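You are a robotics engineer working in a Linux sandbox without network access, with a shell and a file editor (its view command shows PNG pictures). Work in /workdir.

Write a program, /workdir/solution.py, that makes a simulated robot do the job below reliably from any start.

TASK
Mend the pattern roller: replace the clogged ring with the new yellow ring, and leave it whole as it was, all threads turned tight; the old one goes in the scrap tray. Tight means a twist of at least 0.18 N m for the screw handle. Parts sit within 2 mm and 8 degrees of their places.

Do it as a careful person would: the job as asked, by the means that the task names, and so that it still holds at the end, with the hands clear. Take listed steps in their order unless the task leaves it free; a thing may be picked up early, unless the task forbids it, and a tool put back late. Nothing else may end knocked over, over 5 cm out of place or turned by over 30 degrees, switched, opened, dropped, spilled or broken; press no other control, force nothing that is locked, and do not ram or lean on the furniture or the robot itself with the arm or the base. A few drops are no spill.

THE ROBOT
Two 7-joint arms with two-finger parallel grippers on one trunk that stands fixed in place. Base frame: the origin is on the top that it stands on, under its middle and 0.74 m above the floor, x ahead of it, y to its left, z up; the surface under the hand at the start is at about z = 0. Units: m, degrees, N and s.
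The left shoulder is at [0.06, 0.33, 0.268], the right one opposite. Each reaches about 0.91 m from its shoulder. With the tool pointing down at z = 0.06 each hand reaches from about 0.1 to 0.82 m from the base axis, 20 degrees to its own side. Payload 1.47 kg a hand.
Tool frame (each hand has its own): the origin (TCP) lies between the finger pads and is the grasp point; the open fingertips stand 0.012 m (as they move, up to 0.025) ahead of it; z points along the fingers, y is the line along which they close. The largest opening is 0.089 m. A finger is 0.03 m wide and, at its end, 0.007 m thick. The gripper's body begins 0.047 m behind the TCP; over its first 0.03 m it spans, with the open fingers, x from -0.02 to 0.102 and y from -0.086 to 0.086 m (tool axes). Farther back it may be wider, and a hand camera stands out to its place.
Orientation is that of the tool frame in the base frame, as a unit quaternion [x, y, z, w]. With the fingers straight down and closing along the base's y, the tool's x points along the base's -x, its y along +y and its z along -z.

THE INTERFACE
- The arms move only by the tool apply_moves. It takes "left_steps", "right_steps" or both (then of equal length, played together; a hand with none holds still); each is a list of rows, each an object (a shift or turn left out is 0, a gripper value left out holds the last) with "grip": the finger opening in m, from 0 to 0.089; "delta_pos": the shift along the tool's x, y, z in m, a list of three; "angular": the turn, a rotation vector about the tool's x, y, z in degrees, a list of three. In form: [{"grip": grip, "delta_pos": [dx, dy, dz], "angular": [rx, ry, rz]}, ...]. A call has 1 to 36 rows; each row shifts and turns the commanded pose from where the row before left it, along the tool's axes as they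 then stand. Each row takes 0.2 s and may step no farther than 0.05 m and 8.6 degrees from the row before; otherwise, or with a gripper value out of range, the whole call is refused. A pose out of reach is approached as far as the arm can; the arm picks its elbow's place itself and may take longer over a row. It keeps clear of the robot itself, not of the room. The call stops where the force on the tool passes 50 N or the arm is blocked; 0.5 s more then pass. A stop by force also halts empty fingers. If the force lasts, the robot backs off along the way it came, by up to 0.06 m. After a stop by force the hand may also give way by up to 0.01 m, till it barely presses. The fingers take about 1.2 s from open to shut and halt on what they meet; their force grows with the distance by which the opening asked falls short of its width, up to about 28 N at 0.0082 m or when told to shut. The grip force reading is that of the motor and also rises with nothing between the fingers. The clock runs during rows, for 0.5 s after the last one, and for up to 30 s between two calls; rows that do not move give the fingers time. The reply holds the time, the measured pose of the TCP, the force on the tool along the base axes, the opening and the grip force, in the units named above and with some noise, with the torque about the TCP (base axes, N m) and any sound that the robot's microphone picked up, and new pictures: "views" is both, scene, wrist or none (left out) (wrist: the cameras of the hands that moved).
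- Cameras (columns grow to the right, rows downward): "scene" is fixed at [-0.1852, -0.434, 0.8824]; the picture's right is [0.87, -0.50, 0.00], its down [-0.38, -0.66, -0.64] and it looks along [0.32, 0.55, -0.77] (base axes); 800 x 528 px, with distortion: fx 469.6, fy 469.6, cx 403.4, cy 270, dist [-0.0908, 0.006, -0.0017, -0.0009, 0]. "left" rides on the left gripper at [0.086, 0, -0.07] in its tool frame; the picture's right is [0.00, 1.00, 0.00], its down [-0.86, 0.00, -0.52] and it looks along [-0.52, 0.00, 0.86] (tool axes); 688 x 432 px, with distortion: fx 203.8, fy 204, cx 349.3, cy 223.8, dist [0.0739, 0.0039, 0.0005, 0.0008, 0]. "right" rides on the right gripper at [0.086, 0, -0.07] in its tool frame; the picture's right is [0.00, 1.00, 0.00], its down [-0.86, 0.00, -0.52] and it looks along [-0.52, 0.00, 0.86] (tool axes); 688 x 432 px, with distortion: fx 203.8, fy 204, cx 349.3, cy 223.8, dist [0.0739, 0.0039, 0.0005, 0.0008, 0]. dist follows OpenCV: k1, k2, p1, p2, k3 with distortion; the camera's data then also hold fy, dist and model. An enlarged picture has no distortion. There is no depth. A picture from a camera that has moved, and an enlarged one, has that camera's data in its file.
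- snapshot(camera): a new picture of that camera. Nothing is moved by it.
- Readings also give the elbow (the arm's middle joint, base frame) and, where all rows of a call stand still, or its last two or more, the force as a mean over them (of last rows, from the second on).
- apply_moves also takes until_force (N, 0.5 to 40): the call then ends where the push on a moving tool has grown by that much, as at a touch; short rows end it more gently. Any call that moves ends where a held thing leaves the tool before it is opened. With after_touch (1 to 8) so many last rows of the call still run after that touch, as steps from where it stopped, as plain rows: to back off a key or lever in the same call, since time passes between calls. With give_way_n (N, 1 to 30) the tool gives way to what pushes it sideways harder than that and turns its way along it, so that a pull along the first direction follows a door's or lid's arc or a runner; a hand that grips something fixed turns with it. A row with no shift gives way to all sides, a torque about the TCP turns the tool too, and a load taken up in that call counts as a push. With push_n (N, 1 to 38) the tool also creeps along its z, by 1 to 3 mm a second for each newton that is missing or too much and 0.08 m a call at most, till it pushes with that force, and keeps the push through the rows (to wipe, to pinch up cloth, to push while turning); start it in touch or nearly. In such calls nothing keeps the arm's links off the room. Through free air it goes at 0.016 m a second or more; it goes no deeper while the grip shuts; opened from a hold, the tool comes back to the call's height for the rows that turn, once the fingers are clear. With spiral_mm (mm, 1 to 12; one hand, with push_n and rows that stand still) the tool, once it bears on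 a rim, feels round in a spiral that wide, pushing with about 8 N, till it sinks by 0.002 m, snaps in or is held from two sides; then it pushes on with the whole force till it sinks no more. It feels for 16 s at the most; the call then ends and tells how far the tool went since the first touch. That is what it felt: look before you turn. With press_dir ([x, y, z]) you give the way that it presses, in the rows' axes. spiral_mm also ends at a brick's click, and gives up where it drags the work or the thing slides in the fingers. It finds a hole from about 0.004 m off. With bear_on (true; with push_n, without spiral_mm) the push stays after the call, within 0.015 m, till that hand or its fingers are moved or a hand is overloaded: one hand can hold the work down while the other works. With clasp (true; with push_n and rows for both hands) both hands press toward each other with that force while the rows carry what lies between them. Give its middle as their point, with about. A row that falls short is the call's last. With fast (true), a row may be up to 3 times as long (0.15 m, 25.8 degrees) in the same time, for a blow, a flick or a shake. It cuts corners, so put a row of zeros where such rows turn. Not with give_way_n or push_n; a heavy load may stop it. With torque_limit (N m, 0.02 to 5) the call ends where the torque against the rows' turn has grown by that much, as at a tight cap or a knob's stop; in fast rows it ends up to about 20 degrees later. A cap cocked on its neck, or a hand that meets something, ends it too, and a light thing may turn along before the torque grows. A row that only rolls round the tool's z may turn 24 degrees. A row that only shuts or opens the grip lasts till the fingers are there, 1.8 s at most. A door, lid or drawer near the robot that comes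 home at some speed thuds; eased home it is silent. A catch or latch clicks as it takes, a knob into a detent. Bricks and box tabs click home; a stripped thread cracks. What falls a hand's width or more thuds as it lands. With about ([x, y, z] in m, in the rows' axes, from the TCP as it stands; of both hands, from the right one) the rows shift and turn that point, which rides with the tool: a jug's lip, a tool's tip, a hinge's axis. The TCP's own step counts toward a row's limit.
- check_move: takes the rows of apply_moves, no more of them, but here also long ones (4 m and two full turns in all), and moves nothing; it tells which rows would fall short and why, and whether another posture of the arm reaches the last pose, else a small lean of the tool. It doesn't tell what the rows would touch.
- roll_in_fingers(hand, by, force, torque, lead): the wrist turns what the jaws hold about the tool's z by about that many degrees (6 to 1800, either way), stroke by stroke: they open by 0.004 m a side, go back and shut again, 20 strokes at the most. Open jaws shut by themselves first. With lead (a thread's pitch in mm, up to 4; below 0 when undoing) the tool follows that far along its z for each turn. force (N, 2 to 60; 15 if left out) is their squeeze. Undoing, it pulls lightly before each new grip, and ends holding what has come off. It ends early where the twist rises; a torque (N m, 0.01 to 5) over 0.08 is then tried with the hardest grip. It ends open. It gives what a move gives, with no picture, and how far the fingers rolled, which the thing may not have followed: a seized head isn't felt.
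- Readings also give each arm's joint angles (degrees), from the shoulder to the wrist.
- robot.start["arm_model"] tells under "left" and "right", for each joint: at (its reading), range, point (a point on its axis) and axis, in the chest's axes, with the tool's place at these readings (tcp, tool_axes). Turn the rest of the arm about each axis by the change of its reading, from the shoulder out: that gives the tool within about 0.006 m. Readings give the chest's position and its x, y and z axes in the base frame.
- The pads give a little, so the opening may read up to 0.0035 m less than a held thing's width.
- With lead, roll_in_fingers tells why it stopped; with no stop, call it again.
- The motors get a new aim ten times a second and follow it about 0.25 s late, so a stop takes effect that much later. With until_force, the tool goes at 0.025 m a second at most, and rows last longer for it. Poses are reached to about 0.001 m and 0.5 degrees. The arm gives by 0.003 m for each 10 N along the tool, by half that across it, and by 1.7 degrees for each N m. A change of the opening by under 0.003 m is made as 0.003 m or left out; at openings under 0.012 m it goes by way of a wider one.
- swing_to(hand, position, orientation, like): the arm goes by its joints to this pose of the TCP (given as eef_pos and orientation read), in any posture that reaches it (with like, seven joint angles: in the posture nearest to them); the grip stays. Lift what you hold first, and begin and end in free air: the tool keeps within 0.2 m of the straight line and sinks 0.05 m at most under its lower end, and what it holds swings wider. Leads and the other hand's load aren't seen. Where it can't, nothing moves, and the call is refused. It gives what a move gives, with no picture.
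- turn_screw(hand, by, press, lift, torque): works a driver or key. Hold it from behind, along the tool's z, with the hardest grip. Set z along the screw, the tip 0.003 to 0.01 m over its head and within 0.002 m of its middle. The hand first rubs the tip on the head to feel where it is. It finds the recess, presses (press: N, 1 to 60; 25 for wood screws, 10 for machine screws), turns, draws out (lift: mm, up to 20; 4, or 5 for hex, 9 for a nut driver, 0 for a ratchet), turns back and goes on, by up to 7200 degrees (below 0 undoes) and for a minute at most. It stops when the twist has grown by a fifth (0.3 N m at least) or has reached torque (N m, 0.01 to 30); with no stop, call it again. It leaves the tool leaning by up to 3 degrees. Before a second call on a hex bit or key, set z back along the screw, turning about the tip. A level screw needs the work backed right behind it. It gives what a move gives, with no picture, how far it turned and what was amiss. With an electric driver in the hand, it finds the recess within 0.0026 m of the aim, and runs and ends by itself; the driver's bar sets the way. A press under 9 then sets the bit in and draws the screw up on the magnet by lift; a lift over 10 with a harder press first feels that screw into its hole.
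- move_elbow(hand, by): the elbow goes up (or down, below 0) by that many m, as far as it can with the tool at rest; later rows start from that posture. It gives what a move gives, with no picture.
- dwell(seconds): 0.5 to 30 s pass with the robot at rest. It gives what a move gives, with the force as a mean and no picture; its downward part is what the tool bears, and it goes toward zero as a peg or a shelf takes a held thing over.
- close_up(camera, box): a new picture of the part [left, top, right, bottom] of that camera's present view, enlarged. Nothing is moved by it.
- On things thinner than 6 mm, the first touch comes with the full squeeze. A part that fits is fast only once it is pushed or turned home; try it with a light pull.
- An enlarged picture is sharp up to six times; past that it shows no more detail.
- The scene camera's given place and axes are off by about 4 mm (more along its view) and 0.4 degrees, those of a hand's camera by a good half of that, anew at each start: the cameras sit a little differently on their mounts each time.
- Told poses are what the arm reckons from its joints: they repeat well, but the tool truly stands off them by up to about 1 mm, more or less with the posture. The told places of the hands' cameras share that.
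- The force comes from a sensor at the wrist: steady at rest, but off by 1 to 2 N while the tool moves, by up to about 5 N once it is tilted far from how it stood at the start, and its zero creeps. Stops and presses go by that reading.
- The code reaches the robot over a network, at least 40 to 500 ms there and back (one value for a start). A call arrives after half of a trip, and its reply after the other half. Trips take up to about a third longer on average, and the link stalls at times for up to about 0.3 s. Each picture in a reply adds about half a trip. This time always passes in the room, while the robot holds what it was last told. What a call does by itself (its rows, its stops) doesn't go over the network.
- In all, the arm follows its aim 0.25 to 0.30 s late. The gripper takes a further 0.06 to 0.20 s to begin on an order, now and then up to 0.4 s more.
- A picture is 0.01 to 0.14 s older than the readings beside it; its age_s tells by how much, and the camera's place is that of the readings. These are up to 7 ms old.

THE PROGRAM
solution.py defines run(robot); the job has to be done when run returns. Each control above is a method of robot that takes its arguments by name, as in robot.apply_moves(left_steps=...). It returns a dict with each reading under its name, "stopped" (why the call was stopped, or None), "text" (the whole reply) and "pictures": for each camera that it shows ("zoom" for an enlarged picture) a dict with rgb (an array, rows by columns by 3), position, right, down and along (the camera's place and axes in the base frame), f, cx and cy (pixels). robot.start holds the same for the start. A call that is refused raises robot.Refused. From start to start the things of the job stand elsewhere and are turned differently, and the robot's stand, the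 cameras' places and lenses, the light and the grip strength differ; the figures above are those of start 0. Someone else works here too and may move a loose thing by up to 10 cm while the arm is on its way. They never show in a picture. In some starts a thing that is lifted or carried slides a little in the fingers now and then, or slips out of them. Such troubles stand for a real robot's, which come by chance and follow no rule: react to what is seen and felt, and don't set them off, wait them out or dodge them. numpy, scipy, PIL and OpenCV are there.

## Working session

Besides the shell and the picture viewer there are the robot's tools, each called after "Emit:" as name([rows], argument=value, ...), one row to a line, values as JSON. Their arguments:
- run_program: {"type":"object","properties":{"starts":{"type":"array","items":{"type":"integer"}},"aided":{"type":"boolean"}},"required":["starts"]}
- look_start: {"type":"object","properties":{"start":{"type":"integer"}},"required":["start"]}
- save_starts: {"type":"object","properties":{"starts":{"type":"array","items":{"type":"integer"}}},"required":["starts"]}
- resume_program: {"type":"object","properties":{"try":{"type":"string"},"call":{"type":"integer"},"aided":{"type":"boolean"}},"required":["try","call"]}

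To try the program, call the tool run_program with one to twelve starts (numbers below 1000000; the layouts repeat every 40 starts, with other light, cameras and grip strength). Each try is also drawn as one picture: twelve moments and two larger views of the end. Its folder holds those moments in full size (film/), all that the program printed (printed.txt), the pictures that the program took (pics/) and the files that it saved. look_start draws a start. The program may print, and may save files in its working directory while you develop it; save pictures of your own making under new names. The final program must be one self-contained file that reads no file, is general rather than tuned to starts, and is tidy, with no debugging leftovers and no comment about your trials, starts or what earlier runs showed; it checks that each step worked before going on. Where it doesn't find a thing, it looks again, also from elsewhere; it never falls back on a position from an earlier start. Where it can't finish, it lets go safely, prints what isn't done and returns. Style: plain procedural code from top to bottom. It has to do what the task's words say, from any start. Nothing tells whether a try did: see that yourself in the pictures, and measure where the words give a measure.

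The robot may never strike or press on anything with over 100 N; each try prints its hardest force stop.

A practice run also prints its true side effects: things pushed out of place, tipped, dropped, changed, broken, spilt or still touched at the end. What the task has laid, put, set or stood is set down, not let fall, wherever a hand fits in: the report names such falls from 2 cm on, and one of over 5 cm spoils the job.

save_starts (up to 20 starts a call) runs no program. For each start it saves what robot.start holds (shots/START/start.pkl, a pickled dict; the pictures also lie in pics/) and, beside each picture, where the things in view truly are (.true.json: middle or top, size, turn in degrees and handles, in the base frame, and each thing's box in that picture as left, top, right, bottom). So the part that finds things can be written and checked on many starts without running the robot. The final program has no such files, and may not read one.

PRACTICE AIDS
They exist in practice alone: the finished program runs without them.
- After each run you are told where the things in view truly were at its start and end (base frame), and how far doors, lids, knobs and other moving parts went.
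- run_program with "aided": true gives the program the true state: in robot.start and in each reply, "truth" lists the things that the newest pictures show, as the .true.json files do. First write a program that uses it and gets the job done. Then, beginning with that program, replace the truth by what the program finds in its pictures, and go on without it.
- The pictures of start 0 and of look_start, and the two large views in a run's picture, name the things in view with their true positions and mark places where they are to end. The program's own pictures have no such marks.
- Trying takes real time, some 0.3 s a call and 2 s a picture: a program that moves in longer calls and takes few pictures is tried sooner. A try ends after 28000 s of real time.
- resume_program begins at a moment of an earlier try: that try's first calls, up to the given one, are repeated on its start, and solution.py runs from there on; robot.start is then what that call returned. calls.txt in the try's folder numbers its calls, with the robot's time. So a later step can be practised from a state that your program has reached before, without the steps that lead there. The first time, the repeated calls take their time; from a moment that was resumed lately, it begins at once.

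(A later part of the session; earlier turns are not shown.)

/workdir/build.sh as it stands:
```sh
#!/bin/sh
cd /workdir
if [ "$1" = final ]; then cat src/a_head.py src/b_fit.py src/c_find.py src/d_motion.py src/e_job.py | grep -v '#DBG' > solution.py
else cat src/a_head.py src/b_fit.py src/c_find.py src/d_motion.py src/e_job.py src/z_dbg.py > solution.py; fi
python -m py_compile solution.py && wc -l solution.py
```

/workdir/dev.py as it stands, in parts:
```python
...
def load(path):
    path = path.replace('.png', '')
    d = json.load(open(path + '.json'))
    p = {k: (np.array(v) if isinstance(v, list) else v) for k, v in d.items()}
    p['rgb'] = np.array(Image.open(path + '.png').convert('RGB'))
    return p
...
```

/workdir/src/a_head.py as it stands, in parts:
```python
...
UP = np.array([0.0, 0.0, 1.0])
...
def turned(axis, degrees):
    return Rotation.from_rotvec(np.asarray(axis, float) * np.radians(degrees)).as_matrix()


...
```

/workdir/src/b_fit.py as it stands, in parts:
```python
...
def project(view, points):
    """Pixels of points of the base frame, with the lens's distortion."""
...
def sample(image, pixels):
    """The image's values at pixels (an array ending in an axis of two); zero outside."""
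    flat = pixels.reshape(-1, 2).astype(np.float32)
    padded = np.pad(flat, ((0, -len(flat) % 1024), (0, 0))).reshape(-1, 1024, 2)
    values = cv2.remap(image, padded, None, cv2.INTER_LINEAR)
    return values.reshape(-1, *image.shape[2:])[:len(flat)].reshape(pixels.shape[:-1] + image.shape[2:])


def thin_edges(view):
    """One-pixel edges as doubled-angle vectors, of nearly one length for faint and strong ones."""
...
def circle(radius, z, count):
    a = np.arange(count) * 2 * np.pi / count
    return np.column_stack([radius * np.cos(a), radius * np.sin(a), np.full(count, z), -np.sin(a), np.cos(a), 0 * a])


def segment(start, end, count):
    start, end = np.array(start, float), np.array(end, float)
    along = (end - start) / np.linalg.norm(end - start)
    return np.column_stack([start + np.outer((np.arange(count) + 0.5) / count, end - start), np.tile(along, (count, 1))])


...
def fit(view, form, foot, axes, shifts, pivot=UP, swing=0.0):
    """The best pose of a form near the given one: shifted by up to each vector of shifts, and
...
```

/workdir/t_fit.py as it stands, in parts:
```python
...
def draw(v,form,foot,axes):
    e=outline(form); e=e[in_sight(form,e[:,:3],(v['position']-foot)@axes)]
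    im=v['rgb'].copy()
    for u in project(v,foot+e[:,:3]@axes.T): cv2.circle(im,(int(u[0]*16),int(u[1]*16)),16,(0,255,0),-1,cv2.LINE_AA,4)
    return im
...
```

```bash
cd /workdir && cat src/b_fit.py src/c_find.py src/z_dbg.py src/x_probe.py
```

```text
# ---------------------------------------------------------------- fitting shapes to pictures

def project(view, points):
    """Pixels of points of the base frame, with the lens's distortion."""
    d = np.asarray(points, float) - view['position']
    depth = np.maximum(d @ view['along'], 1e-3)
    x, y = np.clip(d @ view['right'] / depth, -4, 4), np.clip(d @ view['down'] / depth, -4, 4)
    k1, k2, p1, p2 = view.get('dist', np.zeros(5))[:4]
    r2 = x * x + y * y
    gain = 1 + k1 * r2 + k2 * r2 * r2
    u = x * gain + 2 * p1 * x * y + p2 * (r2 + 2 * x * x)
    v = y * gain + 2 * p2 * x * y + p1 * (r2 + 2 * y * y)
    return np.stack([view['cx'] + view['f'] * u, view['cy'] + view.get('fy', view['f']) * v], -1)


def sample(image, pixels):
    """The image's values at pixels (an array ending in an axis of two); zero outside."""
    flat = pixels.reshape(-1, 2).astype(np.float32)
    padded = np.pad(flat, ((0, -len(flat) % 1024), (0, 0))).reshape(-1, 1024, 2)
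    values = cv2.remap(image, padded, None, cv2.INTER_LINEAR)
    return values.reshape(-1, *image.shape[2:])[:len(flat)].reshape(pixels.shape[:-1] + image.shape[2:])


def thin_edges(view):
    """One-pixel edges as doubled-angle vectors, of nearly one length for faint and strong ones."""
    if 'edges' not in view:
        image = cv2.GaussianBlur(np.log(view['rgb'].astype(np.float32) + 12), (0, 0), 1.3)
        gx, gy = (cv2.Sobel(image, cv2.CV_32F, *d, scale=1 / 8) for d in ((1, 0), (0, 1)))
        a, b = (gx * gx - gy * gy).sum(-1), 2 * (gx * gy).sum(-1)
        size, angle = np.hypot(a, b) ** 0.5, np.arctan2(b, a) / 2
        grid = np.dstack(np.meshgrid(np.arange(size.shape[1]), np.arange(size.shape[0])))
        step = np.dstack([np.cos(angle), np.sin(angle)])
        ridge = (size >= sample(size, grid + step)) & (size > sample(size, grid - step))
        floor = max(3 * np.median(size), 0.012)
        weight = ridge * size ** 2 / (size ** 2 + floor ** 2)
        view['edges'] = np.dstack([weight * np.cos(2 * angle), weight * np.sin(2 * angle)]).astype(np.float32)
    return view['edges']


def circle(radius, z, count):
    a = np.arange(count) * 2 * np.pi / count
    return np.column_stack([radius * np.cos(a), radius * np.sin(a), np.full(count, z), -np.sin(a), np.cos(a), 0 * a])


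def segment(start, end, count):
    start, end = np.array(start, float), np.array(end, float)
    along = (end - start) / np.linalg.norm(end - start)
    return np.column_stack([start + np.outer((np.arange(count) + 0.5) / count, end - start), np.tile(along, (count, 1))])


def outline(form):
    """Points (from the foot's middle) and directions of a form's sharp edges."""
    if form == 'ring':
        return np.vstack([circle(0.0225, 0.018, 72), circle(0.0055, 0.018, 36)])
    if form == 'spacer':
        return np.vstack([circle(0.0159, 0.009, 64), circle(0.0055, 0.009, 32)])
    edges = [circle(0.0178, 0.004, 72)]
    if form == 'roller':
        edges.append(circle(0.024, -0.0015, 72))
    for quarter in range(4):
        a, b, c = (turned(UP, 90 * quarter) @ p for p in ([0.012, -0.008, 0], [0.012, 0.008, 0], [0.008, 0.012, 0]))
        for z in (0.004, 0.0532):
            edges += [segment(a + z * UP, b + z * UP, 10), segment(b + z * UP, c + z * UP, 3)]
        edges += [segment(p + 0.004 * UP, p + 0.053 * UP, 12) for p in (a, b)]
    return np.vstack(edges)


def in_sight(form, points, eye):
    """Which points of a form its own body does not hide from the eye (both in the form's frame)."""
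    if form in ('ring', 'spacer'):
        return np.ones(len(points), bool)
    rays = (eye - points) / np.linalg.norm(eye - points, axis=1, keepdims=True)
    x, y, z = np.moveaxis(points[:, None] + rays[:, None] * np.arange(0.001, 0.07, 0.001)[:, None], -1, 0)
    shaft = (np.maximum(abs(x), abs(y)) < 0.0118) & (abs(x) + abs(y) < 0.0197) & (z > 0) & (z < 0.053)
    collar = (np.hypot(x, y) < 0.0176) & (z > 0) & (z < 0.0038)
    return ~(shaft | collar).any(1)


def agreement(view, field, form, feet, axes):
    """For each foot, the share of the form's visible edges that the picture shows."""
    edges = outline(form)
    edges = edges[in_sight(form, edges[:, :3], (view['position'] - feet.mean(0)) @ axes)]
    points = feet[:, None] + edges[:, :3] @ axes.T
    pixels = project(view, points)
    du, dv = np.moveaxis(project(view, points + 0.0005 * edges[:, 3:] @ axes.T) - pixels, -1, 0)
    found = sample(field, pixels)
    match = (found[..., 0] * (dv * dv - du * du) - found[..., 1] * 2 * du * dv) / (du * du + dv * dv + 1e-9)
    return np.clip(match, -0.2, 1).mean(1)


def fit(view, form, foot, axes, shifts, pivot=UP, swing=0.0):
    """The best pose of a form near the given one: shifted by up to each vector of shifts, and
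    turned about pivot through its middle by up to swing degrees. Gives (score, foot, axes)."""
    shifts = np.array(shifts, float)
    reach = np.linalg.norm(shifts, axis=1)
    middle = UP * outline(form)[:, 2].max() / 2
    scale = view['f'] / ((foot - view['position']) @ view['along'])
    leads = [(0.0, np.asarray(foot, float), axes)]
    for blur, keep in ((0.001, 4), (0.0005, 2), (0.00025, 1), (0.0001, 1)):
        sigma = max(blur * scale, 1.0)
        field = cv2.GaussianBlur(thin_edges(view), (0, 0), sigma) * sigma * 2.5
        step, turn = 1.3 * blur, 3000 * blur
        grid = np.array(list(itertools.product(*(np.arange(-np.ceil(r / step), r / step + 1) for r in reach))))
        grid = grid * step @ (shifts / np.linalg.norm(shifts, axis=1, keepdims=True))
        trials = []
        for _, foot, axes in leads:
            for angle in np.arange(-np.ceil(swing / turn), swing / turn + 0.999) * turn:
                new = turned(pivot, angle) @ axes
                feet = foot + (axes - new) @ middle + grid
                scores = agreement(view, field, form, feet, new)
                trials += [(scores[i], feet[i], new) for i in np.argsort(-scores)[:keep]]
        leads = sorted(trials, key=lambda trial: -trial[0])[:keep]
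        reach, swing = np.minimum(reach, 1.2 * step), min(swing, 1.2 * turn)
    return leads[0]


# ---------------------------------------------------------------- finding things from above

def tints(view):
    """Each pixel's red and blue against its green, and its brightness, all as logs."""
    if 'tints' not in view:
        r, g, b = np.moveaxis(np.log(cv2.GaussianBlur(view['rgb'].astype(np.float32), (0, 0), 0.7) + 8), -1, 0)
        view['tints'] = np.dstack([r - g, b - g, (r + g + b) / 3])
    return view['tints']


def table_tint(views):
    """The tint of the table, which fills most of the space between the arms."""
    middle = GRID[(abs(GRID[..., 0] - 0.14) < 0.08) & (abs(GRID[..., 1]) < 0.25)]
    return np.median(np.vstack([sample(tints(view), project(view, middle)) for view in views]), axis=0)


def paint(view, colour):
    """How much each pixel shows this colour, from 0 to 1."""
    a, b, light = np.moveaxis(tints(view) - view['table'], -1, 0)
    margins = {'red': [a - 0.45, b + 0.45], 'blue': [-a - 0.25, b - 0.2], 'green': [-a - 0.17, -b - 0.22],
               'yellow': [-b - 0.5, 0.4 - a, a + 0.12], 'wood': [a - 0.11, 0.5 - a, -b - 0.04, b + 0.55, light + 1.5],
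               'grey': [(-light - 0.45) / 2, 0.14 - abs(a), b - 0.02, 0.3 - b], 'white': [2 * (b - 0.05), 0.15 - abs(a), light + 0.5],
               'table': [0.12 - abs(a), 0.16 - abs(b), light + 1.0]}
    return np.clip(0.5 + np.min(margins[colour], axis=0) / 0.1, 0, 1).astype(np.float32)


def plan(view, image, z):
    """An image of the view laid out on the grid, at this height."""
    return sample(image, project(view, GRID + z * UP))


def patch_mean(image, patch):
    return cv2.filter2D(image, -1, (patch / patch.sum()).astype(np.float32), borderType=cv2.BORDER_CONSTANT)


def offsets(reach):
    """The x and y of the grid's cells round a middle one."""
    steps = np.arange(-round(reach / CELL), round(reach / CELL) + 1) * CELL
    return np.meshgrid(steps, steps, indexing='ij')


def band_mean(image, inner, outer):
    radius = np.hypot(*offsets(outer))
    return patch_mean(image, (radius >= inner) & (radius <= outer))


def agreed(scores):
    """What the best two of the views give."""
    return np.sort(scores, axis=0)[-2:].mean(0)


def peak(score):
    cell = np.unravel_index(np.argmax(score), score.shape)
    return float(score[cell]), GRID[cell].copy()


def facing_side(view, colour, z, radius):
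    """For each cell, how much an upright round thing there shows this colour on its near side."""
    toward = (view['position'] - GRID) * [1, 1, 0]
    toward *= radius / np.maximum(np.linalg.norm(toward, axis=-1, keepdims=True), 1e-6)
    image = paint(view, colour)
    return np.mean([sample(image, project(view, GRID + toward @ turned(UP, angle) + z * UP)) for angle in (-65, -30, 0, 30, 65)], axis=0)


def find_roller(views):
    """The axis of the stack of green, blue and red rings under a wooden handle, or None."""
    levels = (('green', 0.069, 0.023), ('blue', 0.123, 0.023), ('red', 0.152, 0.023), ('wood', 0.178, 0.011), ('wood', 0.207, 0.011))
    shown = np.mean([[facing_side(view, *level) for level in levels] for view in views], axis=0)
    score, axis = peak(band_mean(np.prod(shown + 0.05, axis=0) ** 0.2, 0, 0.005))
    return axis if score > 0.35 else None


def find_tray(views):
    """The x, y and yaw of the red scrap tray, or None."""
    red = np.median([plan(view, paint(view, 'red'), 0.021) for view in views], axis=0).astype(np.float32)
    x, y = offsets(0.09)
    trials = []
    for yaw in range(0, 180, 4):
        c, s, _ = bearing(yaw)
        beyond = np.maximum(abs(c * x + s * y) - 0.06, abs(c * y - s * x) - 0.05)
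        score, middle = peak(patch_mean(red, beyond < 0) - patch_mean(red, (beyond > 0) & (beyond < 0.012)))
        trials.append((score, *middle[:2], yaw))
    return max(trials)[1:] if max(trials)[0] > 0.6 else None


def likeness(view, name):
    """For each cell of the grid, how much it looks as if the part stood there."""
    part = PARTS[name]
    image = paint(view, part['colour'])
    if part['form'] == 'handle':
        levels = [plan(view, image, z) for z in (0.012, 0.032, 0.052)]
        return np.mean([band_mean(level, 0, 0.01) - band_mean(level, 0.02, 0.03) for level in levels], axis=0)
    top = plan(view, image, part['height'])
    face = band_mean(top, 0.008, part['radius'] - 0.003)
    return face - band_mean(top, part['radius'] + 0.004, part['radius'] + 0.014)


def rays(view, pixels):
    lens = np.array([[view['f'], 0, view['cx']], [0, view['fy'], view['cy']], [0, 0, 1]])
    x, y = cv2.undistortPoints(np.array(pixels, float)[:, None], lens, np.array(view['dist'], float))[:, 0].T
    out = np.outer(x, view['right']) + np.outer(y, view['down']) + view['along']
    return out / np.linalg.norm(out, axis=1, keepdims=True)


def point_cloud(views):
    """The places of marks that two neighbouring views both show."""
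    sift = cv2.SIFT_create(contrastThreshold=0.015)
    marks = [sift.detectAndCompute(cv2.cvtColor(view['rgb'], cv2.COLOR_RGB2GRAY), None) for view in views]
    cloud = []
    for one, other, (keys, codes), (other_keys, other_codes) in zip(views, views[1:], marks, marks[1:]):
        pairs = [best for best, second in cv2.BFMatcher().knnMatch(codes, other_codes, k=2) if best.distance < 0.8 * second.distance]
        a = rays(one, [keys[pair.queryIdx].pt for pair in pairs])
        b = rays(other, [other_keys[pair.trainIdx].pt for pair in pairs])
        baseline, normal = other['position'] - one['position'], np.cross(a, b)
        size = np.maximum(np.linalg.norm(normal, axis=1), 1e-6)
        distance = (np.cross(baseline, b) * normal).sum(1) / size ** 2
        good = (abs(normal @ baseline) / size < 0.003) & (distance > 0.1) & (distance < 0.9)
        cloud.append(one['position'] + (a * distance[:, None])[good])
    return np.vstack(cloud)


def find_leaflets(views):
    """The leaning leaflets, each as the x, y and yaw of its foot's middle and half of its width."""
    points = point_cloud(views)
    points = points[(points[:, 2] > 0.025) & (points[:, 2] < 0.28)]
    leaflets = []
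    while len(points):
        trials = []
        for yaw in range(-45, 46):
            depth, side = points @ bearing(yaw) - points[:, 2] * np.tan(LEAFLET_LEAN), points @ bearing(yaw + 90)
            together = (abs(depth - depth[:, None]) < 0.007) & (abs(side - side[:, None]) < 0.23)
            on = together[together.sum(1).argmax()]
            trials.append((on.sum() - depth[on].std(), yaw, depth, side, on))
        _, yaw, depth, side, on = max(trials, key=lambda trial: trial[0])
        if on.sum() < 15:
            break
        low, high = np.percentile(side[on], [1, 99])
        foot = np.median(depth[on]) * bearing(yaw) + (low + high) / 2 * bearing(yaw + 90)
        if np.ptp(points[on, 2]) > 0.07 and high - low > 0.08:
            leaflets.append((*foot[:2], yaw, (high - low) / 2 + np.clip(0.41 - (high - low), 0.02, 0.06)))
        points = points[~on & ((abs(depth - np.median(depth[on])) > 0.03) | (abs(side - (low + high) / 2) > 0.24))]
    return leaflets

np.set_printoptions(precision=3, suppress=True, linewidth=200)
TRUTH = {}
def note(reply):
    for t in reply.get('truth') or []:
        if 'centre' in t:
            key = t['name']
            if key == 'spacer':
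                TRUTH.setdefault('spacers', {})[round(reply.get('clock', 0) or 0, 3), tuple(t['centre'])] = t
            TRUTH[key] = t
    if reply.get('truth'):
        TRUTH['now'] = reply['truth']
def text_of(job, args, name):
    out = ' '.join(str(round(a, 3)) if isinstance(a, (float, np.floating)) else str(a) for a in args)
    if name and 'now' in TRUTH:
        key = 'spacer' if 'spacer' in name else 'screw handle' if name == 'handle' else name
        out += ' | ' + ' '.join(f"{t['centre']} y{t['yaw']} t{t['tilt']}" for t in TRUTH['now'] if t['name'] == key and not (key == 'spacer' and abs(t['centre'][2] - 0.084) < 0.002))
    return out
def log(job, *args, name=None):
    with open('log.txt', 'a') as f:
        f.write(f"{job['read']['clock']:.0f}s #{job['robot'].count} " + text_of(job, args, name) + '\n')
def dbg(job, *args, name=None):
    log(job, *args, name=name)
    if args[0] not in QUIET:
        print(text_of(job, args, name))
QUIET = ('in', '  tighten', 'find', 'calibrated', 'handle weighs')
def keep(job, view, point):
    import pickle
    with open('views.pkl', 'ab') as f:
        pickle.dump(dict(view={k: v for k, v in view.items() if k != 'rgb'}, png=cv2.imencode('.png', view['rgb'])[1], point=point, tool=tool(job), held=job['held'],
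                         truth=TRUTH.get('now'), stack=set(job['stack']), clock=job['read']['clock'], pose=here(job), width=float(reading(job, 'width'))), f)
class Spy:
    def __init__(self, robot):
        self.robot, self.start, self.Refused, self.count = robot, robot.start, robot.Refused, 0
    def __getattr__(self, control):
        def go(**kw):
            reply = getattr(self.robot, control)(**kw)
            self.count += 1
            note(reply)
            return reply
        return go
real_run = run
def run(robot):
    real_run(Spy(robot))

def run(robot):
    job = dict(robot=robot, read=dict(robot.start), aim={}, pose={}, hand='right', side=1, leaflets=[], tray=None, axis=None, loose={})
    job['pose']['right'] = np.array([0, 0, 0, 180.0, 0]); resync(job)
    print(here(job))
    yaws = range(-60, 241, 30)
    print('yaws', list(yaws))
    for p in ((0.146, 0.262), (0.144, 0.232), (0.18, 0.33), (0.05, 0.22), (0.089, 0.014), (0.03, -0.08), (0.15, -0.25), (0.2, -0.33)):
        line = []
        for tilt in (-20, 0, 20, 40, 60):
            marks = ''
            for yaw in yaws:
                low = grasp_pose('blue ring', np.array([*p, 0]), yaw, abs(tilt)); low[4] = tilt
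                text = robot.check_move(right_steps=rows_through(job, between(here(job), [raised(low, 0.17), low], 0.12, 30)))['text']
                ok = 'every row is in reach' in text
                m = 'Y' if ok else 'j' if 'at its end' in text else 's' if ('itself' in text or 'own' in text) else '?'
                if m == '?' and not job.get('said'): print(text[:300]); job['said'] = 1
                marks += m if clearance(job, [low], 0.064) > 0.002 else m.replace('Y', 'c')
            line.append(f'{tilt}:{marks}')
        print(p, ' '.join(line))
```

Emit:
resume_program(try="017_start30", call=22)

```text
start 30: the program ran to its end; ended at 60 s after 440 calls; force stops 0; side effects: none; picture: runs/019_start30/film.png
truly, at the start (base frame, m): green ring middle [0.18, 0.04, 0.071], turned -90.0 degrees; yellow ring middle [0.226, 0.138, 0.009], turned -154.0 degrees; blue ring middle [0.18, 0.04, 0.125], turned -90.0 degrees; red ring middle [0.18, 0.04, 0.152], turned -90.0 degrees; screw handle middle [0.18, 0.04, 0.188], turned -90.0 degrees; clogged ring middle [0.18, 0.04, 0.098], turned -90.0 degrees; scrap top [0.217, -0.123, 0.004], turned 39.0 degrees; pattern roller leaflet middle [0.446, -0.018, 0.133], turned -100.0 degrees; roller spindle middle [0.18, 0.04, 0.091], turned -90.0 degrees; scrap tray middle [0.217, -0.123, 0.011], turned 39.0 degrees
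truly, at the end (base frame, m): green ring middle [0.18, 0.04, 0.071], turned -90.0 degrees; yellow ring middle [0.226, 0.138, 0.009], turned -154.0 degrees; blue ring middle [0.18, 0.04, 0.125], turned -90.0 degrees; red ring middle [0.18, 0.04, 0.152], turned -90.0 degrees; screw handle middle [0.18, 0.04, 0.188], turned -90.0 degrees; clogged ring middle [0.18, 0.04, 0.098], turned -90.0 degrees; scrap top [0.217, -0.123, 0.004], turned 39.0 degrees; roller spindle middle [0.18, 0.04, 0.091], turned -90.0 degrees; jumbo hangtag middle [0.175, 0.82, 0.017], turned -90.0 degrees; pattern roller leaflet middle [0.446, -0.018, 0.133], turned -100.0 degrees; oblong tile middle [0.2, 0.67, 0.006], turned -55.0 degrees; scrap tray middle [0.217, -0.123, 0.011], turned 39.0 degrees; arched tile middle [0.2, 0.6, 0.006], turned -110.0 degrees
[ 1.61800000e-01  1.21000000e-01  3.30600000e-01  1.80229183e+02
 -0.00000000e+00]
yaws [-60, -30, 0, 30, 60, 90, 120, 150, 180, 210, 240]
right hand would fall short: row 5, 6, 7, 8, 9 (row 5: the arm would meet the other arm; short by 0.012 m and 11.0 degrees; no clear posture reaches the last pose from here)
(0.146, 0.262) -20:YY????????? 0:??????????? 20:??????????? 40:??????YY??? 60:?????cYYc??
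(0.144, 0.232) -20:YY????????? 0:??????????? 20:?????c????? 40:????cYYYY?? 60:?????cYYc??
(0.18, 0.33) -20:?Y????????? 0:??????????? 20:??????????? 40:???????Y??? 60:???????c???
(0.05, 0.22) -20:??????????Y 0:??????????? 20:??????????? 40:????ccY???? 60:??????c????
(0.089, 0.014) -20:?cYc??????? 0:?ccc???c??? 20:????????cc? 40:???????ccc? 60:???????YYYc
(0.03, -0.08) -20:??????????? 0:c?????????? 20:??????????? 40:??????????? 60:???????Y???
(0.15, -0.25) -20:???YYY????? 0:??????????? 20:??????????? 40:???j?????YY 60:????????cYY
(0.2, -0.33) -20:YYYYY?????? 0:?jjjj?????? 20:???????Y??? 40:??j???YYcYY 60:?j?j??YcccY
```

```bash
cd /workdir && ./build.sh && cat t_load.py dev.py && sed -n 1,40p t_fit.py && ls runs/017_start0* runs | head -80 | tr '\n' ' '
```

```text
1264 solution.py
import re,sys,glob,numpy as np
np.set_printoptions(precision=1,suppress=True)
H={'handle':27,'ring':9,'spacer':4.5}
for f in sorted(glob.glob(sys.argv[1]+'/log.txt')):
    for l in open(f):
        m=re.search(r'load (.*?) (\d\.\d+) \[(.*?)\] (\S+) ac (\S+) al (\S+) nominal \[(.*?)\] yaw (\S+) \| (.*)',l)
        if not m: continue
        name=m[1]; sl=np.array(m[3].split(),float); nom=np.array(m[7].split(),float); yaw=np.radians(float(m[8]))
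        tr=[(np.array(eval(c))*1000,t) for c,t in re.findall(r'(\[.*?\]) y\S+ t(\d+)',m[9])]
        if not tr: continue
        c,t=min(tr,key=lambda a:np.linalg.norm(a[0]-nom)); d=c-nom-[0,0,H[name.split()[-1]]]
        d=np.array([d[0]*np.cos(yaw)+d[1]*np.sin(yaw),-d[0]*np.sin(yaw)+d[1]*np.cos(yaw),d[2]])
        if name=='handle' or abs(d).max()>1.9 or int(t)>2 or float(m[5])>1.5 or len(sys.argv)>2:
            print(f.split('/')[1][4:],l.split()[0],name,m[2],'seen',sl[[0,2]],m[4],'true',d,'t',t)
import json, numpy as np, cv2
from PIL import Image
def load(path):
    path = path.replace('.png', '')
    d = json.load(open(path + '.json'))
    p = {k: (np.array(v) if isinstance(v, list) else v) for k, v in d.items()}
    p['rgb'] = np.array(Image.open(path + '.png').convert('RGB'))
    return p
def proj(p, X):
    d = np.asarray(X) - p['position']
    z = np.maximum(d @ p['along'], 1e-3)
    x, y = d @ p['right'] / z, d @ p['down'] / z
    k = p.get('dist', np.zeros(5)); r2 = x * x + y * y
    s = 1 + k[0] * r2 + k[1] * r2 * r2
    return np.stack([p['cx'] + p['f'] * (x * s + 2 * k[2] * x * y + k[3] * (r2 + 2 * x * x)), p['cy'] + p.get('fy', p['f']) * (y * s + k[2] * (r2 + 2 * y * y) + 2 * k[3] * x * y)], -1)
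def rect(p, c, half, res):
    g = np.arange(-half, half, res)
    X = np.stack([c[0] - g[:, None] + 0 * g[None], c[1] - g[None] + 0 * g[:, None], np.full((len(g), len(g)), c[2])], -1)
    uv = proj(p, X).astype(np.float32)
    return cv2.remap(p['rgb'], uv[..., 0], uv[..., 1], cv2.INTER_CUBIC)
import sys,time; sys.path.insert(0,'/workdir')
from dev import *
exec(open('/workdir/src/a_head.py').read()+open('/workdir/src/b_fit.py').read()+open('/workdir/src/c_find.py').read())
np.set_printoptions(precision=2, suppress=True)
def draw(v,form,foot,axes):
    e=outline(form); e=e[in_sight(form,e[:,:3],(v['position']-foot)@axes)]
    im=v['rgb'].copy()
    for u in project(v,foot+e[:,:3]@axes.T): cv2.circle(im,(int(u[0]*16),int(u[1]*16)),16,(0,255,0),-1,cv2.LINE_AA,4)
    return im
if __name__=='__main__':
  P='/workdir/runs/010_start1/pics/'
  items=[('254','ring',(0.22,-0.24,0)),('294','ring',(0.22,-0.15,0)),('274','spacer',(0.3,-0.2,0)),('233','handle',(0.3,-0.301,0)),('258','spacer',(0.13,0.14,0.134)),('321','ring',(0.13,0.14,0.089)),('../../005_start1/pics/006','roller',(0.13,0.14,0.161)),('../../005_start1/pics/010','roller',(0.13,0.14,0.161)),
  ('245','ring',(0.13,0.14,0.194)),('266','spacer',(0.129,0.14,0.1945)),('286','ring',(0.13,0.14,0.194)),('306','spacer',(0.13,0.14,0.1935)),('328','ring',(0.13,0.138,0.189)),('226','handle',(0.13,0.138,0.19))]
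  out=[]
  for f,form,c in items:
    v=load(P+f+'_zoom'); c=np.array(c); t=time.time()
    s,foot,ax=fit(v,form,c,np.eye(3),np.eye(3)[:2]*0.012,UP,45 if form in('handle','roller') else 0)
    t=time.time()-t
    s3,foot3,ax3=fit(v,form,foot,ax,np.eye(3)*0.006,v['right'],9)
    print(f[-3:],form,round(s,2),(foot-c)*1000,np.degrees(Rotation.from_matrix(ax).as_rotvec()),round(t,2),'| free',round(s3,2),(foot3-c)*1000,np.degrees(Rotation.from_matrix(ax3).as_rotvec()))
    out.append(cv2.resize(draw(v,form,foot3,ax3),(480,302),interpolation=cv2.INTER_AREA))
  out+=[out[0]*0]*(-len(out)%4)
  Image.fromarray(np.vstack([np.hstack(out[i:i+4]) for i in range(0,len(out),4)])).save('/workdir/v/a.png')
runs: 002_start1 004_start12 004_start18 005_start1 006_start1 007_start1 008_start1 009_start1 010_start1 011_start1 011_start2 012_start10 012_start11 012_start14 012_start18 012_start21 012_start23 012_start3 012_start31 012_start33 012_start38 012_start5 012_start6 013_start1 013_start39 013_start5 014_start1 014_start5 015_start18 015_start2 015_start21 015_start23 015_start3 015_start33 015_start38 015_start6 016_start23 017_start0 017_start10 017_start13 017_start15 017_start19 017_start23 017_start3 017_start30 017_start4 017_start7 017_start8 017_start9 018_start4 019_start30  runs/017_start0: calls.txt film film.png log.txt pics printed.txt solution.py views.pkl 
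```

```bash
cd /workdir && cat > t_hm.py <<'E'
from t_fit import *
import pickle,glob
def views(pat):
    for f in sorted(glob.glob(pat+'/views.pkl')):
        with open(f,'rb') as h:
            while True:
                try: r=pickle.load(h)
                except EOFError: break
                r['run']=f.split('/')[1]; yield r
def img(r):
    v=dict(r['view']); v.pop('edges',None); v['rgb']=cv2.imdecode(r['png'],1); return v
def true_handle(r):
    t=[t for t in (r['truth'] or []) if t['name']=='screw handle']
    return t[0] if t else None
if __name__=='__main__':
    out=[]
    for r in views('runs/017_start[47]'):
        t=true_handle(r)
        if not t or np.linalg.norm(np.array(t['centre'])-r['point'])>0.02: continue
        kind='held' if r['held'] else 'table' if t['centre'][2]<0.05 else 'spindle'
        print(r['run'],kind,t['centre'],t['yaw'],t['tilt'],t.get('size'))
        if kind!='spindle' and len(out)<2:
            v=img(r); out.append(draw(v,'handle',np.array(t['centre'])-0.027*UP,turned(UP,t['yaw'])))
    Image.fromarray(np.hstack(out)).save('v/a.png')
E
python t_hm.py
```

```text
017_start4 spindle [0.18, 0.14, 0.188] -90.0 0 [0.036, 0.036, 0.054]
017_start4 spindle [0.18, 0.14, 0.188] -90.0 0 [0.036, 0.036, 0.054]
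017_start4 spindle [0.18, 0.14, 0.188] -90.0 0 [0.036, 0.036, 0.054]
017_start4 spindle [0.18, 0.14, 0.188] -90.0 0 [0.036, 0.036, 0.054]
017_start4 spindle [0.18, 0.14, 0.188] -90.0 0 [0.036, 0.036, 0.054]
017_start4 held [0.297, 0.167, 0.097] 60.0 1 [0.036, 0.036, 0.054]
017_start4 table [0.296, 0.167, 0.027] 60.0 0 [0.036, 0.036, 0.054]
017_start4 held [0.178, 0.141, 0.217] 60.0 0 [0.036, 0.036, 0.054]
017_start4 spindle [0.18, 0.14, 0.195] 60.0 0 [0.036, 0.036, 0.054]
017_start7 spindle [0.13, 0.14, 0.188] -90.0 0 [0.036, 0.036, 0.054]
017_start7 spindle [0.13, 0.14, 0.188] -90.0 0 [0.036, 0.036, 0.054]
017_start7 spindle [0.13, 0.14, 0.188] -90.0 0 [0.036, 0.036, 0.054]
017_start7 spindle [0.13, 0.14, 0.188] -90.0 0 [0.036, 0.036, 0.054]
017_start7 spindle [0.13, 0.14, 0.188] -90.0 0 [0.036, 0.036, 0.054]
017_start7 held [0.206, 0.048, 0.097] 90.0 0 [0.036, 0.036, 0.054]
017_start7 table [0.207, 0.048, 0.027] 90.0 0 [0.036, 0.036, 0.054]
017_start7 held [0.129, 0.141, 0.216] 61.0 0 [0.036, 0.036, 0.054]
017_start7 spindle [0.13, 0.14, 0.195] 60.0 0 [0.036, 0.036, 0.054]
```

View /workdir/v/a.png

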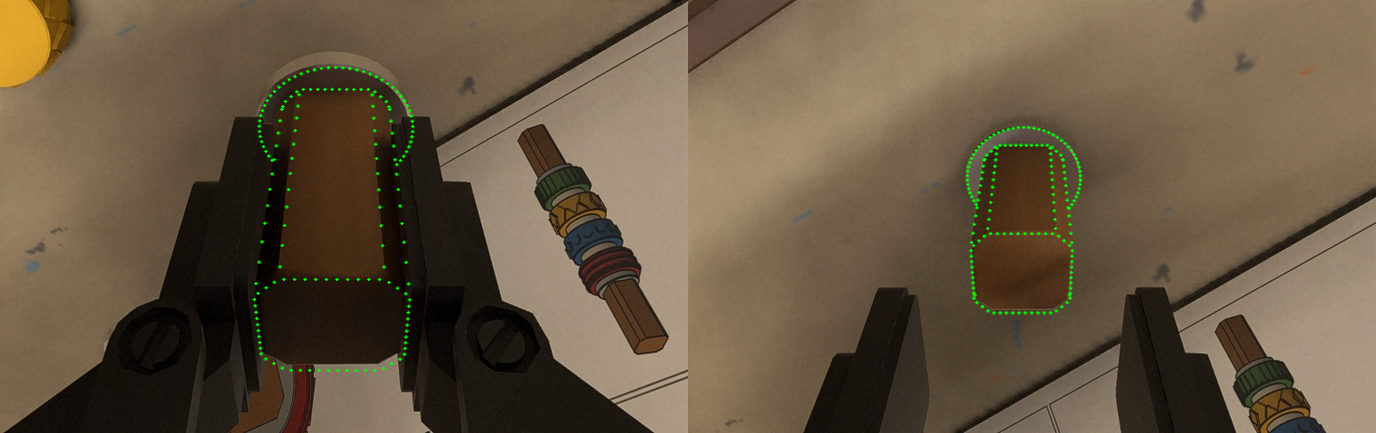

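```bash
cd /workdir && cat > t_hm2.py <<'E'
from t_hm import *
import t_fit
from scipy.optimize import minimize
R=[]
for r in views('runs/017_start*'):
    t=true_handle(r)
    if not t or np.linalg.norm(np.array(t['centre'])-r['point'])>0.02 or t['tilt']>2: continue
    kind='held' if r['held'] else 'table' if t['centre'][2]<0.05 else 'spindle'
    if kind=='spindle': continue
    R.append((kind,img(r),np.array(t['centre'])-0.027*UP,turned(UP,t['yaw']),r))
print(len(R))
def groups(p):
    at,bt,zt,a0,b0,rc,zc,rb=p
    G={'collar':[circle(rc,zc,72)],'top':[],'foot':[],'vert':[],'cb':[circle(rb,0.0003,72)]}
    for q in range(4):
        T=turned(UP,90*q)
        a,b,c=(T@x for x in ([at,-bt,zt],[at,bt,zt],[bt,at,zt])); G['top']+=[segment(a,b,10),segment(b,c,3)]
        a,b,c=(T@x for x in ([a0,-b0,zc],[a0,b0,zc],[b0,a0,zc])); G['foot']+=[segment(a,b,10),segment(b,c,3)]
        G['vert']+=[segment(x,x+0.048*UP,12) for x in (a,b)]
    return {k:np.vstack(v) for k,v in G.items()}
def normal_offsets(v,foot,ax,pts,sig=1.2):
    f=v.setdefault('f%g'%sig,cv2.GaussianBlur(thin_edges(v),(0,0),sig)*sig*2.5)
    P=foot+pts[:,:3]@ax.T; px=project(v,P); du,dv=(project(v,P+0.0005*pts[:,3:]@ax.T)-px).T
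    fo=sample(f,px); return np.clip((fo[:,0]*(dv*dv-du*du)-fo[:,1]*2*du*dv)/(du*du+dv*dv+1e-9),-.2,1)
def vis(v,foot,ax,e):
    eye=(v['position']-foot)@ax; pts=e[:,:3]
    rays=(eye-pts)/np.linalg.norm(eye-pts,axis=1,keepdims=True)
    x,y,z=np.moveaxis(pts[:,None]+rays[:,None]*np.arange(0.001,0.07,0.001)[:,None],-1,0)
    shaft=(np.maximum(abs(x),abs(y))<0.0113)&(abs(x)+abs(y)<0.019)&(z>0)&(z<0.0528)
    col=(np.hypot(x,y)<0.0172)&(z>0)&(z<0.0036)
    return e[~(shaft|col).any(1)]
p=np.array([0.0115,0.0077,0.054,0.012,0.008,0.0178,0.004,0.018])
feet=[x[2].copy() for x in R]
def tot(p,sig):
    e=np.vstack(list(groups(p).values())); return np.mean([normal_offsets(v,f,ax,vis(v,f,ax,e),sig).mean() for (k,v,_,ax,r),f in zip(R,feet)])
for it,sig in enumerate((4,2.5,1.5,1.2,1.2)):
    e=np.vstack(list(groups(p).values()))
    for i,(k,v,f0,ax,r) in enumerate(R):
        ee=vis(v,feet[i],ax,e); n=2 if k=='table' else 2
        s=minimize(lambda d:-normal_offsets(v,feet[i]+np.r_[d,0]/1000,ax,ee,sig).mean(),np.zeros(2),method='Nelder-Mead',options=dict(initial_simplex=[[0,0],[.4,0],[0,.4]],xatol=.02))
        feet[i]=feet[i]+np.r_[s.x,0]/1000
    for j in range(len(p)):
        c=[(tot(p+np.eye(8)[j]*d,sig),d) for d in np.array([-.4,-.2,-.1,0,.1,.2,.4])/1000]; p[j]+=max(c)[1]
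    print(sig,round(tot(p,sig),3),p*1000)
for kind in ('held','table'):
    d=np.array([(f-f0)@turned(UP,r['pose'][3])*1000 for (k,v,f0,ax,r),f in zip(R,feet) if k==kind]); print(kind,d.mean(0),d.std(0))
    for g,e in groups(p).items(): print('  ',g,np.mean([normal_offsets(v,f,ax,vis(v,f,ax,e)).mean() for (k,v,_,ax,r),f in zip(R,feet) if k==kind]).round(2),end='')
    print()
E
time python t_hm2.py
```

```text
27
4 0.797 [11.3  7.3 53.6 11.6  8.1 17.4  4.4 17.6]
2.5 0.731 [11.4  7.5 53.5 11.6  8.1 17.2  4.8 17.8]
1.5 0.611 [11.5  7.7 53.5 11.7  8.1 17.2  5.2 18. ]
1.2 0.558 [11.6  7.7 53.5 11.7  8.1 17.2  5.6 18. ]
1.2 0.572 [11.6  7.8 53.5 11.7  8.1 17.3  5.8 18. ]
held [-0.04  0.16  0.  ] [0.73 0.79 0.  ]
   collar 0.46   top 0.62   foot 0.42   vert 0.69   cb 0.55
table [0.4 0.2 0. ] [0.57 0.77 0.  ]
   collar 0.64   top 0.77   foot 0.61   vert 0.58   cb 0.34
real	0m35.012s
user	0m34.714s
sys	0m0.491s
```

```bash
cd /workdir && sed -i 's/^p=np.array(\[0.0115.*/p=np.array([0.0116,0.0078,0.0536,0.0117,0.0081,0.0175,0.006,0.018])/; s/enumerate((4,2.5,1.5,1.2,1.2))/enumerate((3,1.5,1.2,1.2,1.2))/' t_hm2.py && sed -i 's/&(z<0.0036)/\&(z<0.0055)/; s/x+0.048\*UP/x+0.047*UP/' t_hm2.py && python t_hm2.py
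cat > t_rm.py <<'E'
from t_hm import *
from scipy.optimize import minimize
import collections
R=collections.defaultdict(list)
for r in views('runs/017_start*'):
    c=[t for t in (r['truth'] or []) if ('ring' in t['name'] or t['name']=='spacer') and np.linalg.norm(np.array(t['centre'])-r['point'])<0.006 and t['tilt']<2]
    if not c: continue
    t=min(c,key=lambda t:np.linalg.norm(np.array(t['centre'])-r['point']))
    R[t['name'],'held' if r['held'] else 'free'].append((r,t))
for key,L in sorted(R.items()):
    out=[]
    for r,t in L[:14]:
        v=img(r); h=0.009 if key[0]=='spacer' else 0.018
        f=cv2.GaussianBlur(thin_edges(v),(0,0),1.5)*1.5*2.5
        top=np.array(t['centre'])+h/2*UP
        def sc(d,rad):
            pts=circle(rad,0,72); P=top+np.r_[d,0]+pts[:,:3]; px=project(v,P); du,dv=(project(v,P+0.0005*pts[:,3:])-px).T
            fo=sample(f,px); return np.clip((fo[:,0]*(dv*dv-du*du)-fo[:,1]*2*du*dv)/(du*du+dv*dv+1e-9),-.2,1).mean()
        form='spacer' if key[0]=='spacer' else 'ring'
        s,foot,_=fit(v,form,top-h*UP,np.eye(3),np.eye(3)[:2]*0.003)
        d=(foot-(top-h*UP))[:2]
        ro=max((sc(d,x),x) for x in np.arange(-12,13)*1e-4+(0.0159 if form=='spacer' else 0.0225)); ri=max((sc(d,x),x) for x in np.arange(-12,13)*1e-4+0.0055)
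        out.append([*(np.r_[d,0]@turned(UP,r['pose'][3]))[:2]*1000,ro[1]*1000,ro[0],ri[1]*1000,ri[0]])
    out=np.array(out); print(key,len(L),np.median(out,0),out.std(0)[:2])
E
python t_rm.py
```

```text
27
3 0.785 [11.5  7.6 53.6 11.8  8.1 17.4  6.1 17.6]
1.5 0.643 [11.6  7.8 53.6 11.7  8.1 17.4  6.1 17.8]
1.2 0.585 [11.6  7.8 53.6 11.7  8.1 17.4  6.2 17.9]
1.2 0.586 [11.6  7.8 53.6 11.7  8.1 17.4  6.2 17.9]
1.2 0.586 [11.6  7.8 53.6 11.7  8.1 17.4  6.2 17.9]
held [0.12 0.16 0.  ] [0.74 0.79 0.  ]
   collar 0.46   top 0.61   foot 0.45   vert 0.69   cb 0.58
table [0.51 0.19 0.  ] [0.59 0.76 0.  ]
   collar 0.66   top 0.77   foot 0.64   vert 0.61   cb 0.36
('blue ring', 'free') 34 [ 0.76  0.33 22.4   0.85  5.6   0.51] [0.64 0.54]
('blue ring', 'held') 22 [ 0.65  0.6  21.95  0.65  5.35  0.9 ] [0.84 0.95]
('clogged ring', 'free') 12 [ 0.62  0.19 22.4   0.68  6.    0.46] [0.58 0.52]
('clogged ring', 'held') 12 [ 0.51  0.34 22.2   0.58  5.45  0.9 ] [0.56 0.57]
('red ring', 'free') 30 [ 0.94  0.62 22.4   0.83  5.6   0.58] [0.66 0.47]
('red ring', 'held') 21 [ 1.01  0.85 22.1   0.72  5.4   0.9 ] [0.77 0.97]
('spacer', 'free') 64 [-0.    0.45 16.    0.81  5.7   0.52] [0.51 0.44]
('spacer', 'held') 44 [ 0.59  0.8  15.8   0.76  5.5   0.76] [0.9  0.38]
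('yellow ring', 'free') 19 [ 0.14  0.11 22.4   0.86  5.6   0.56] [0.6  0.61]
('yellow ring', 'held') 10 [ 0.62  0.57 22.25  0.62  5.45  0.88] [0.82 0.96]
```

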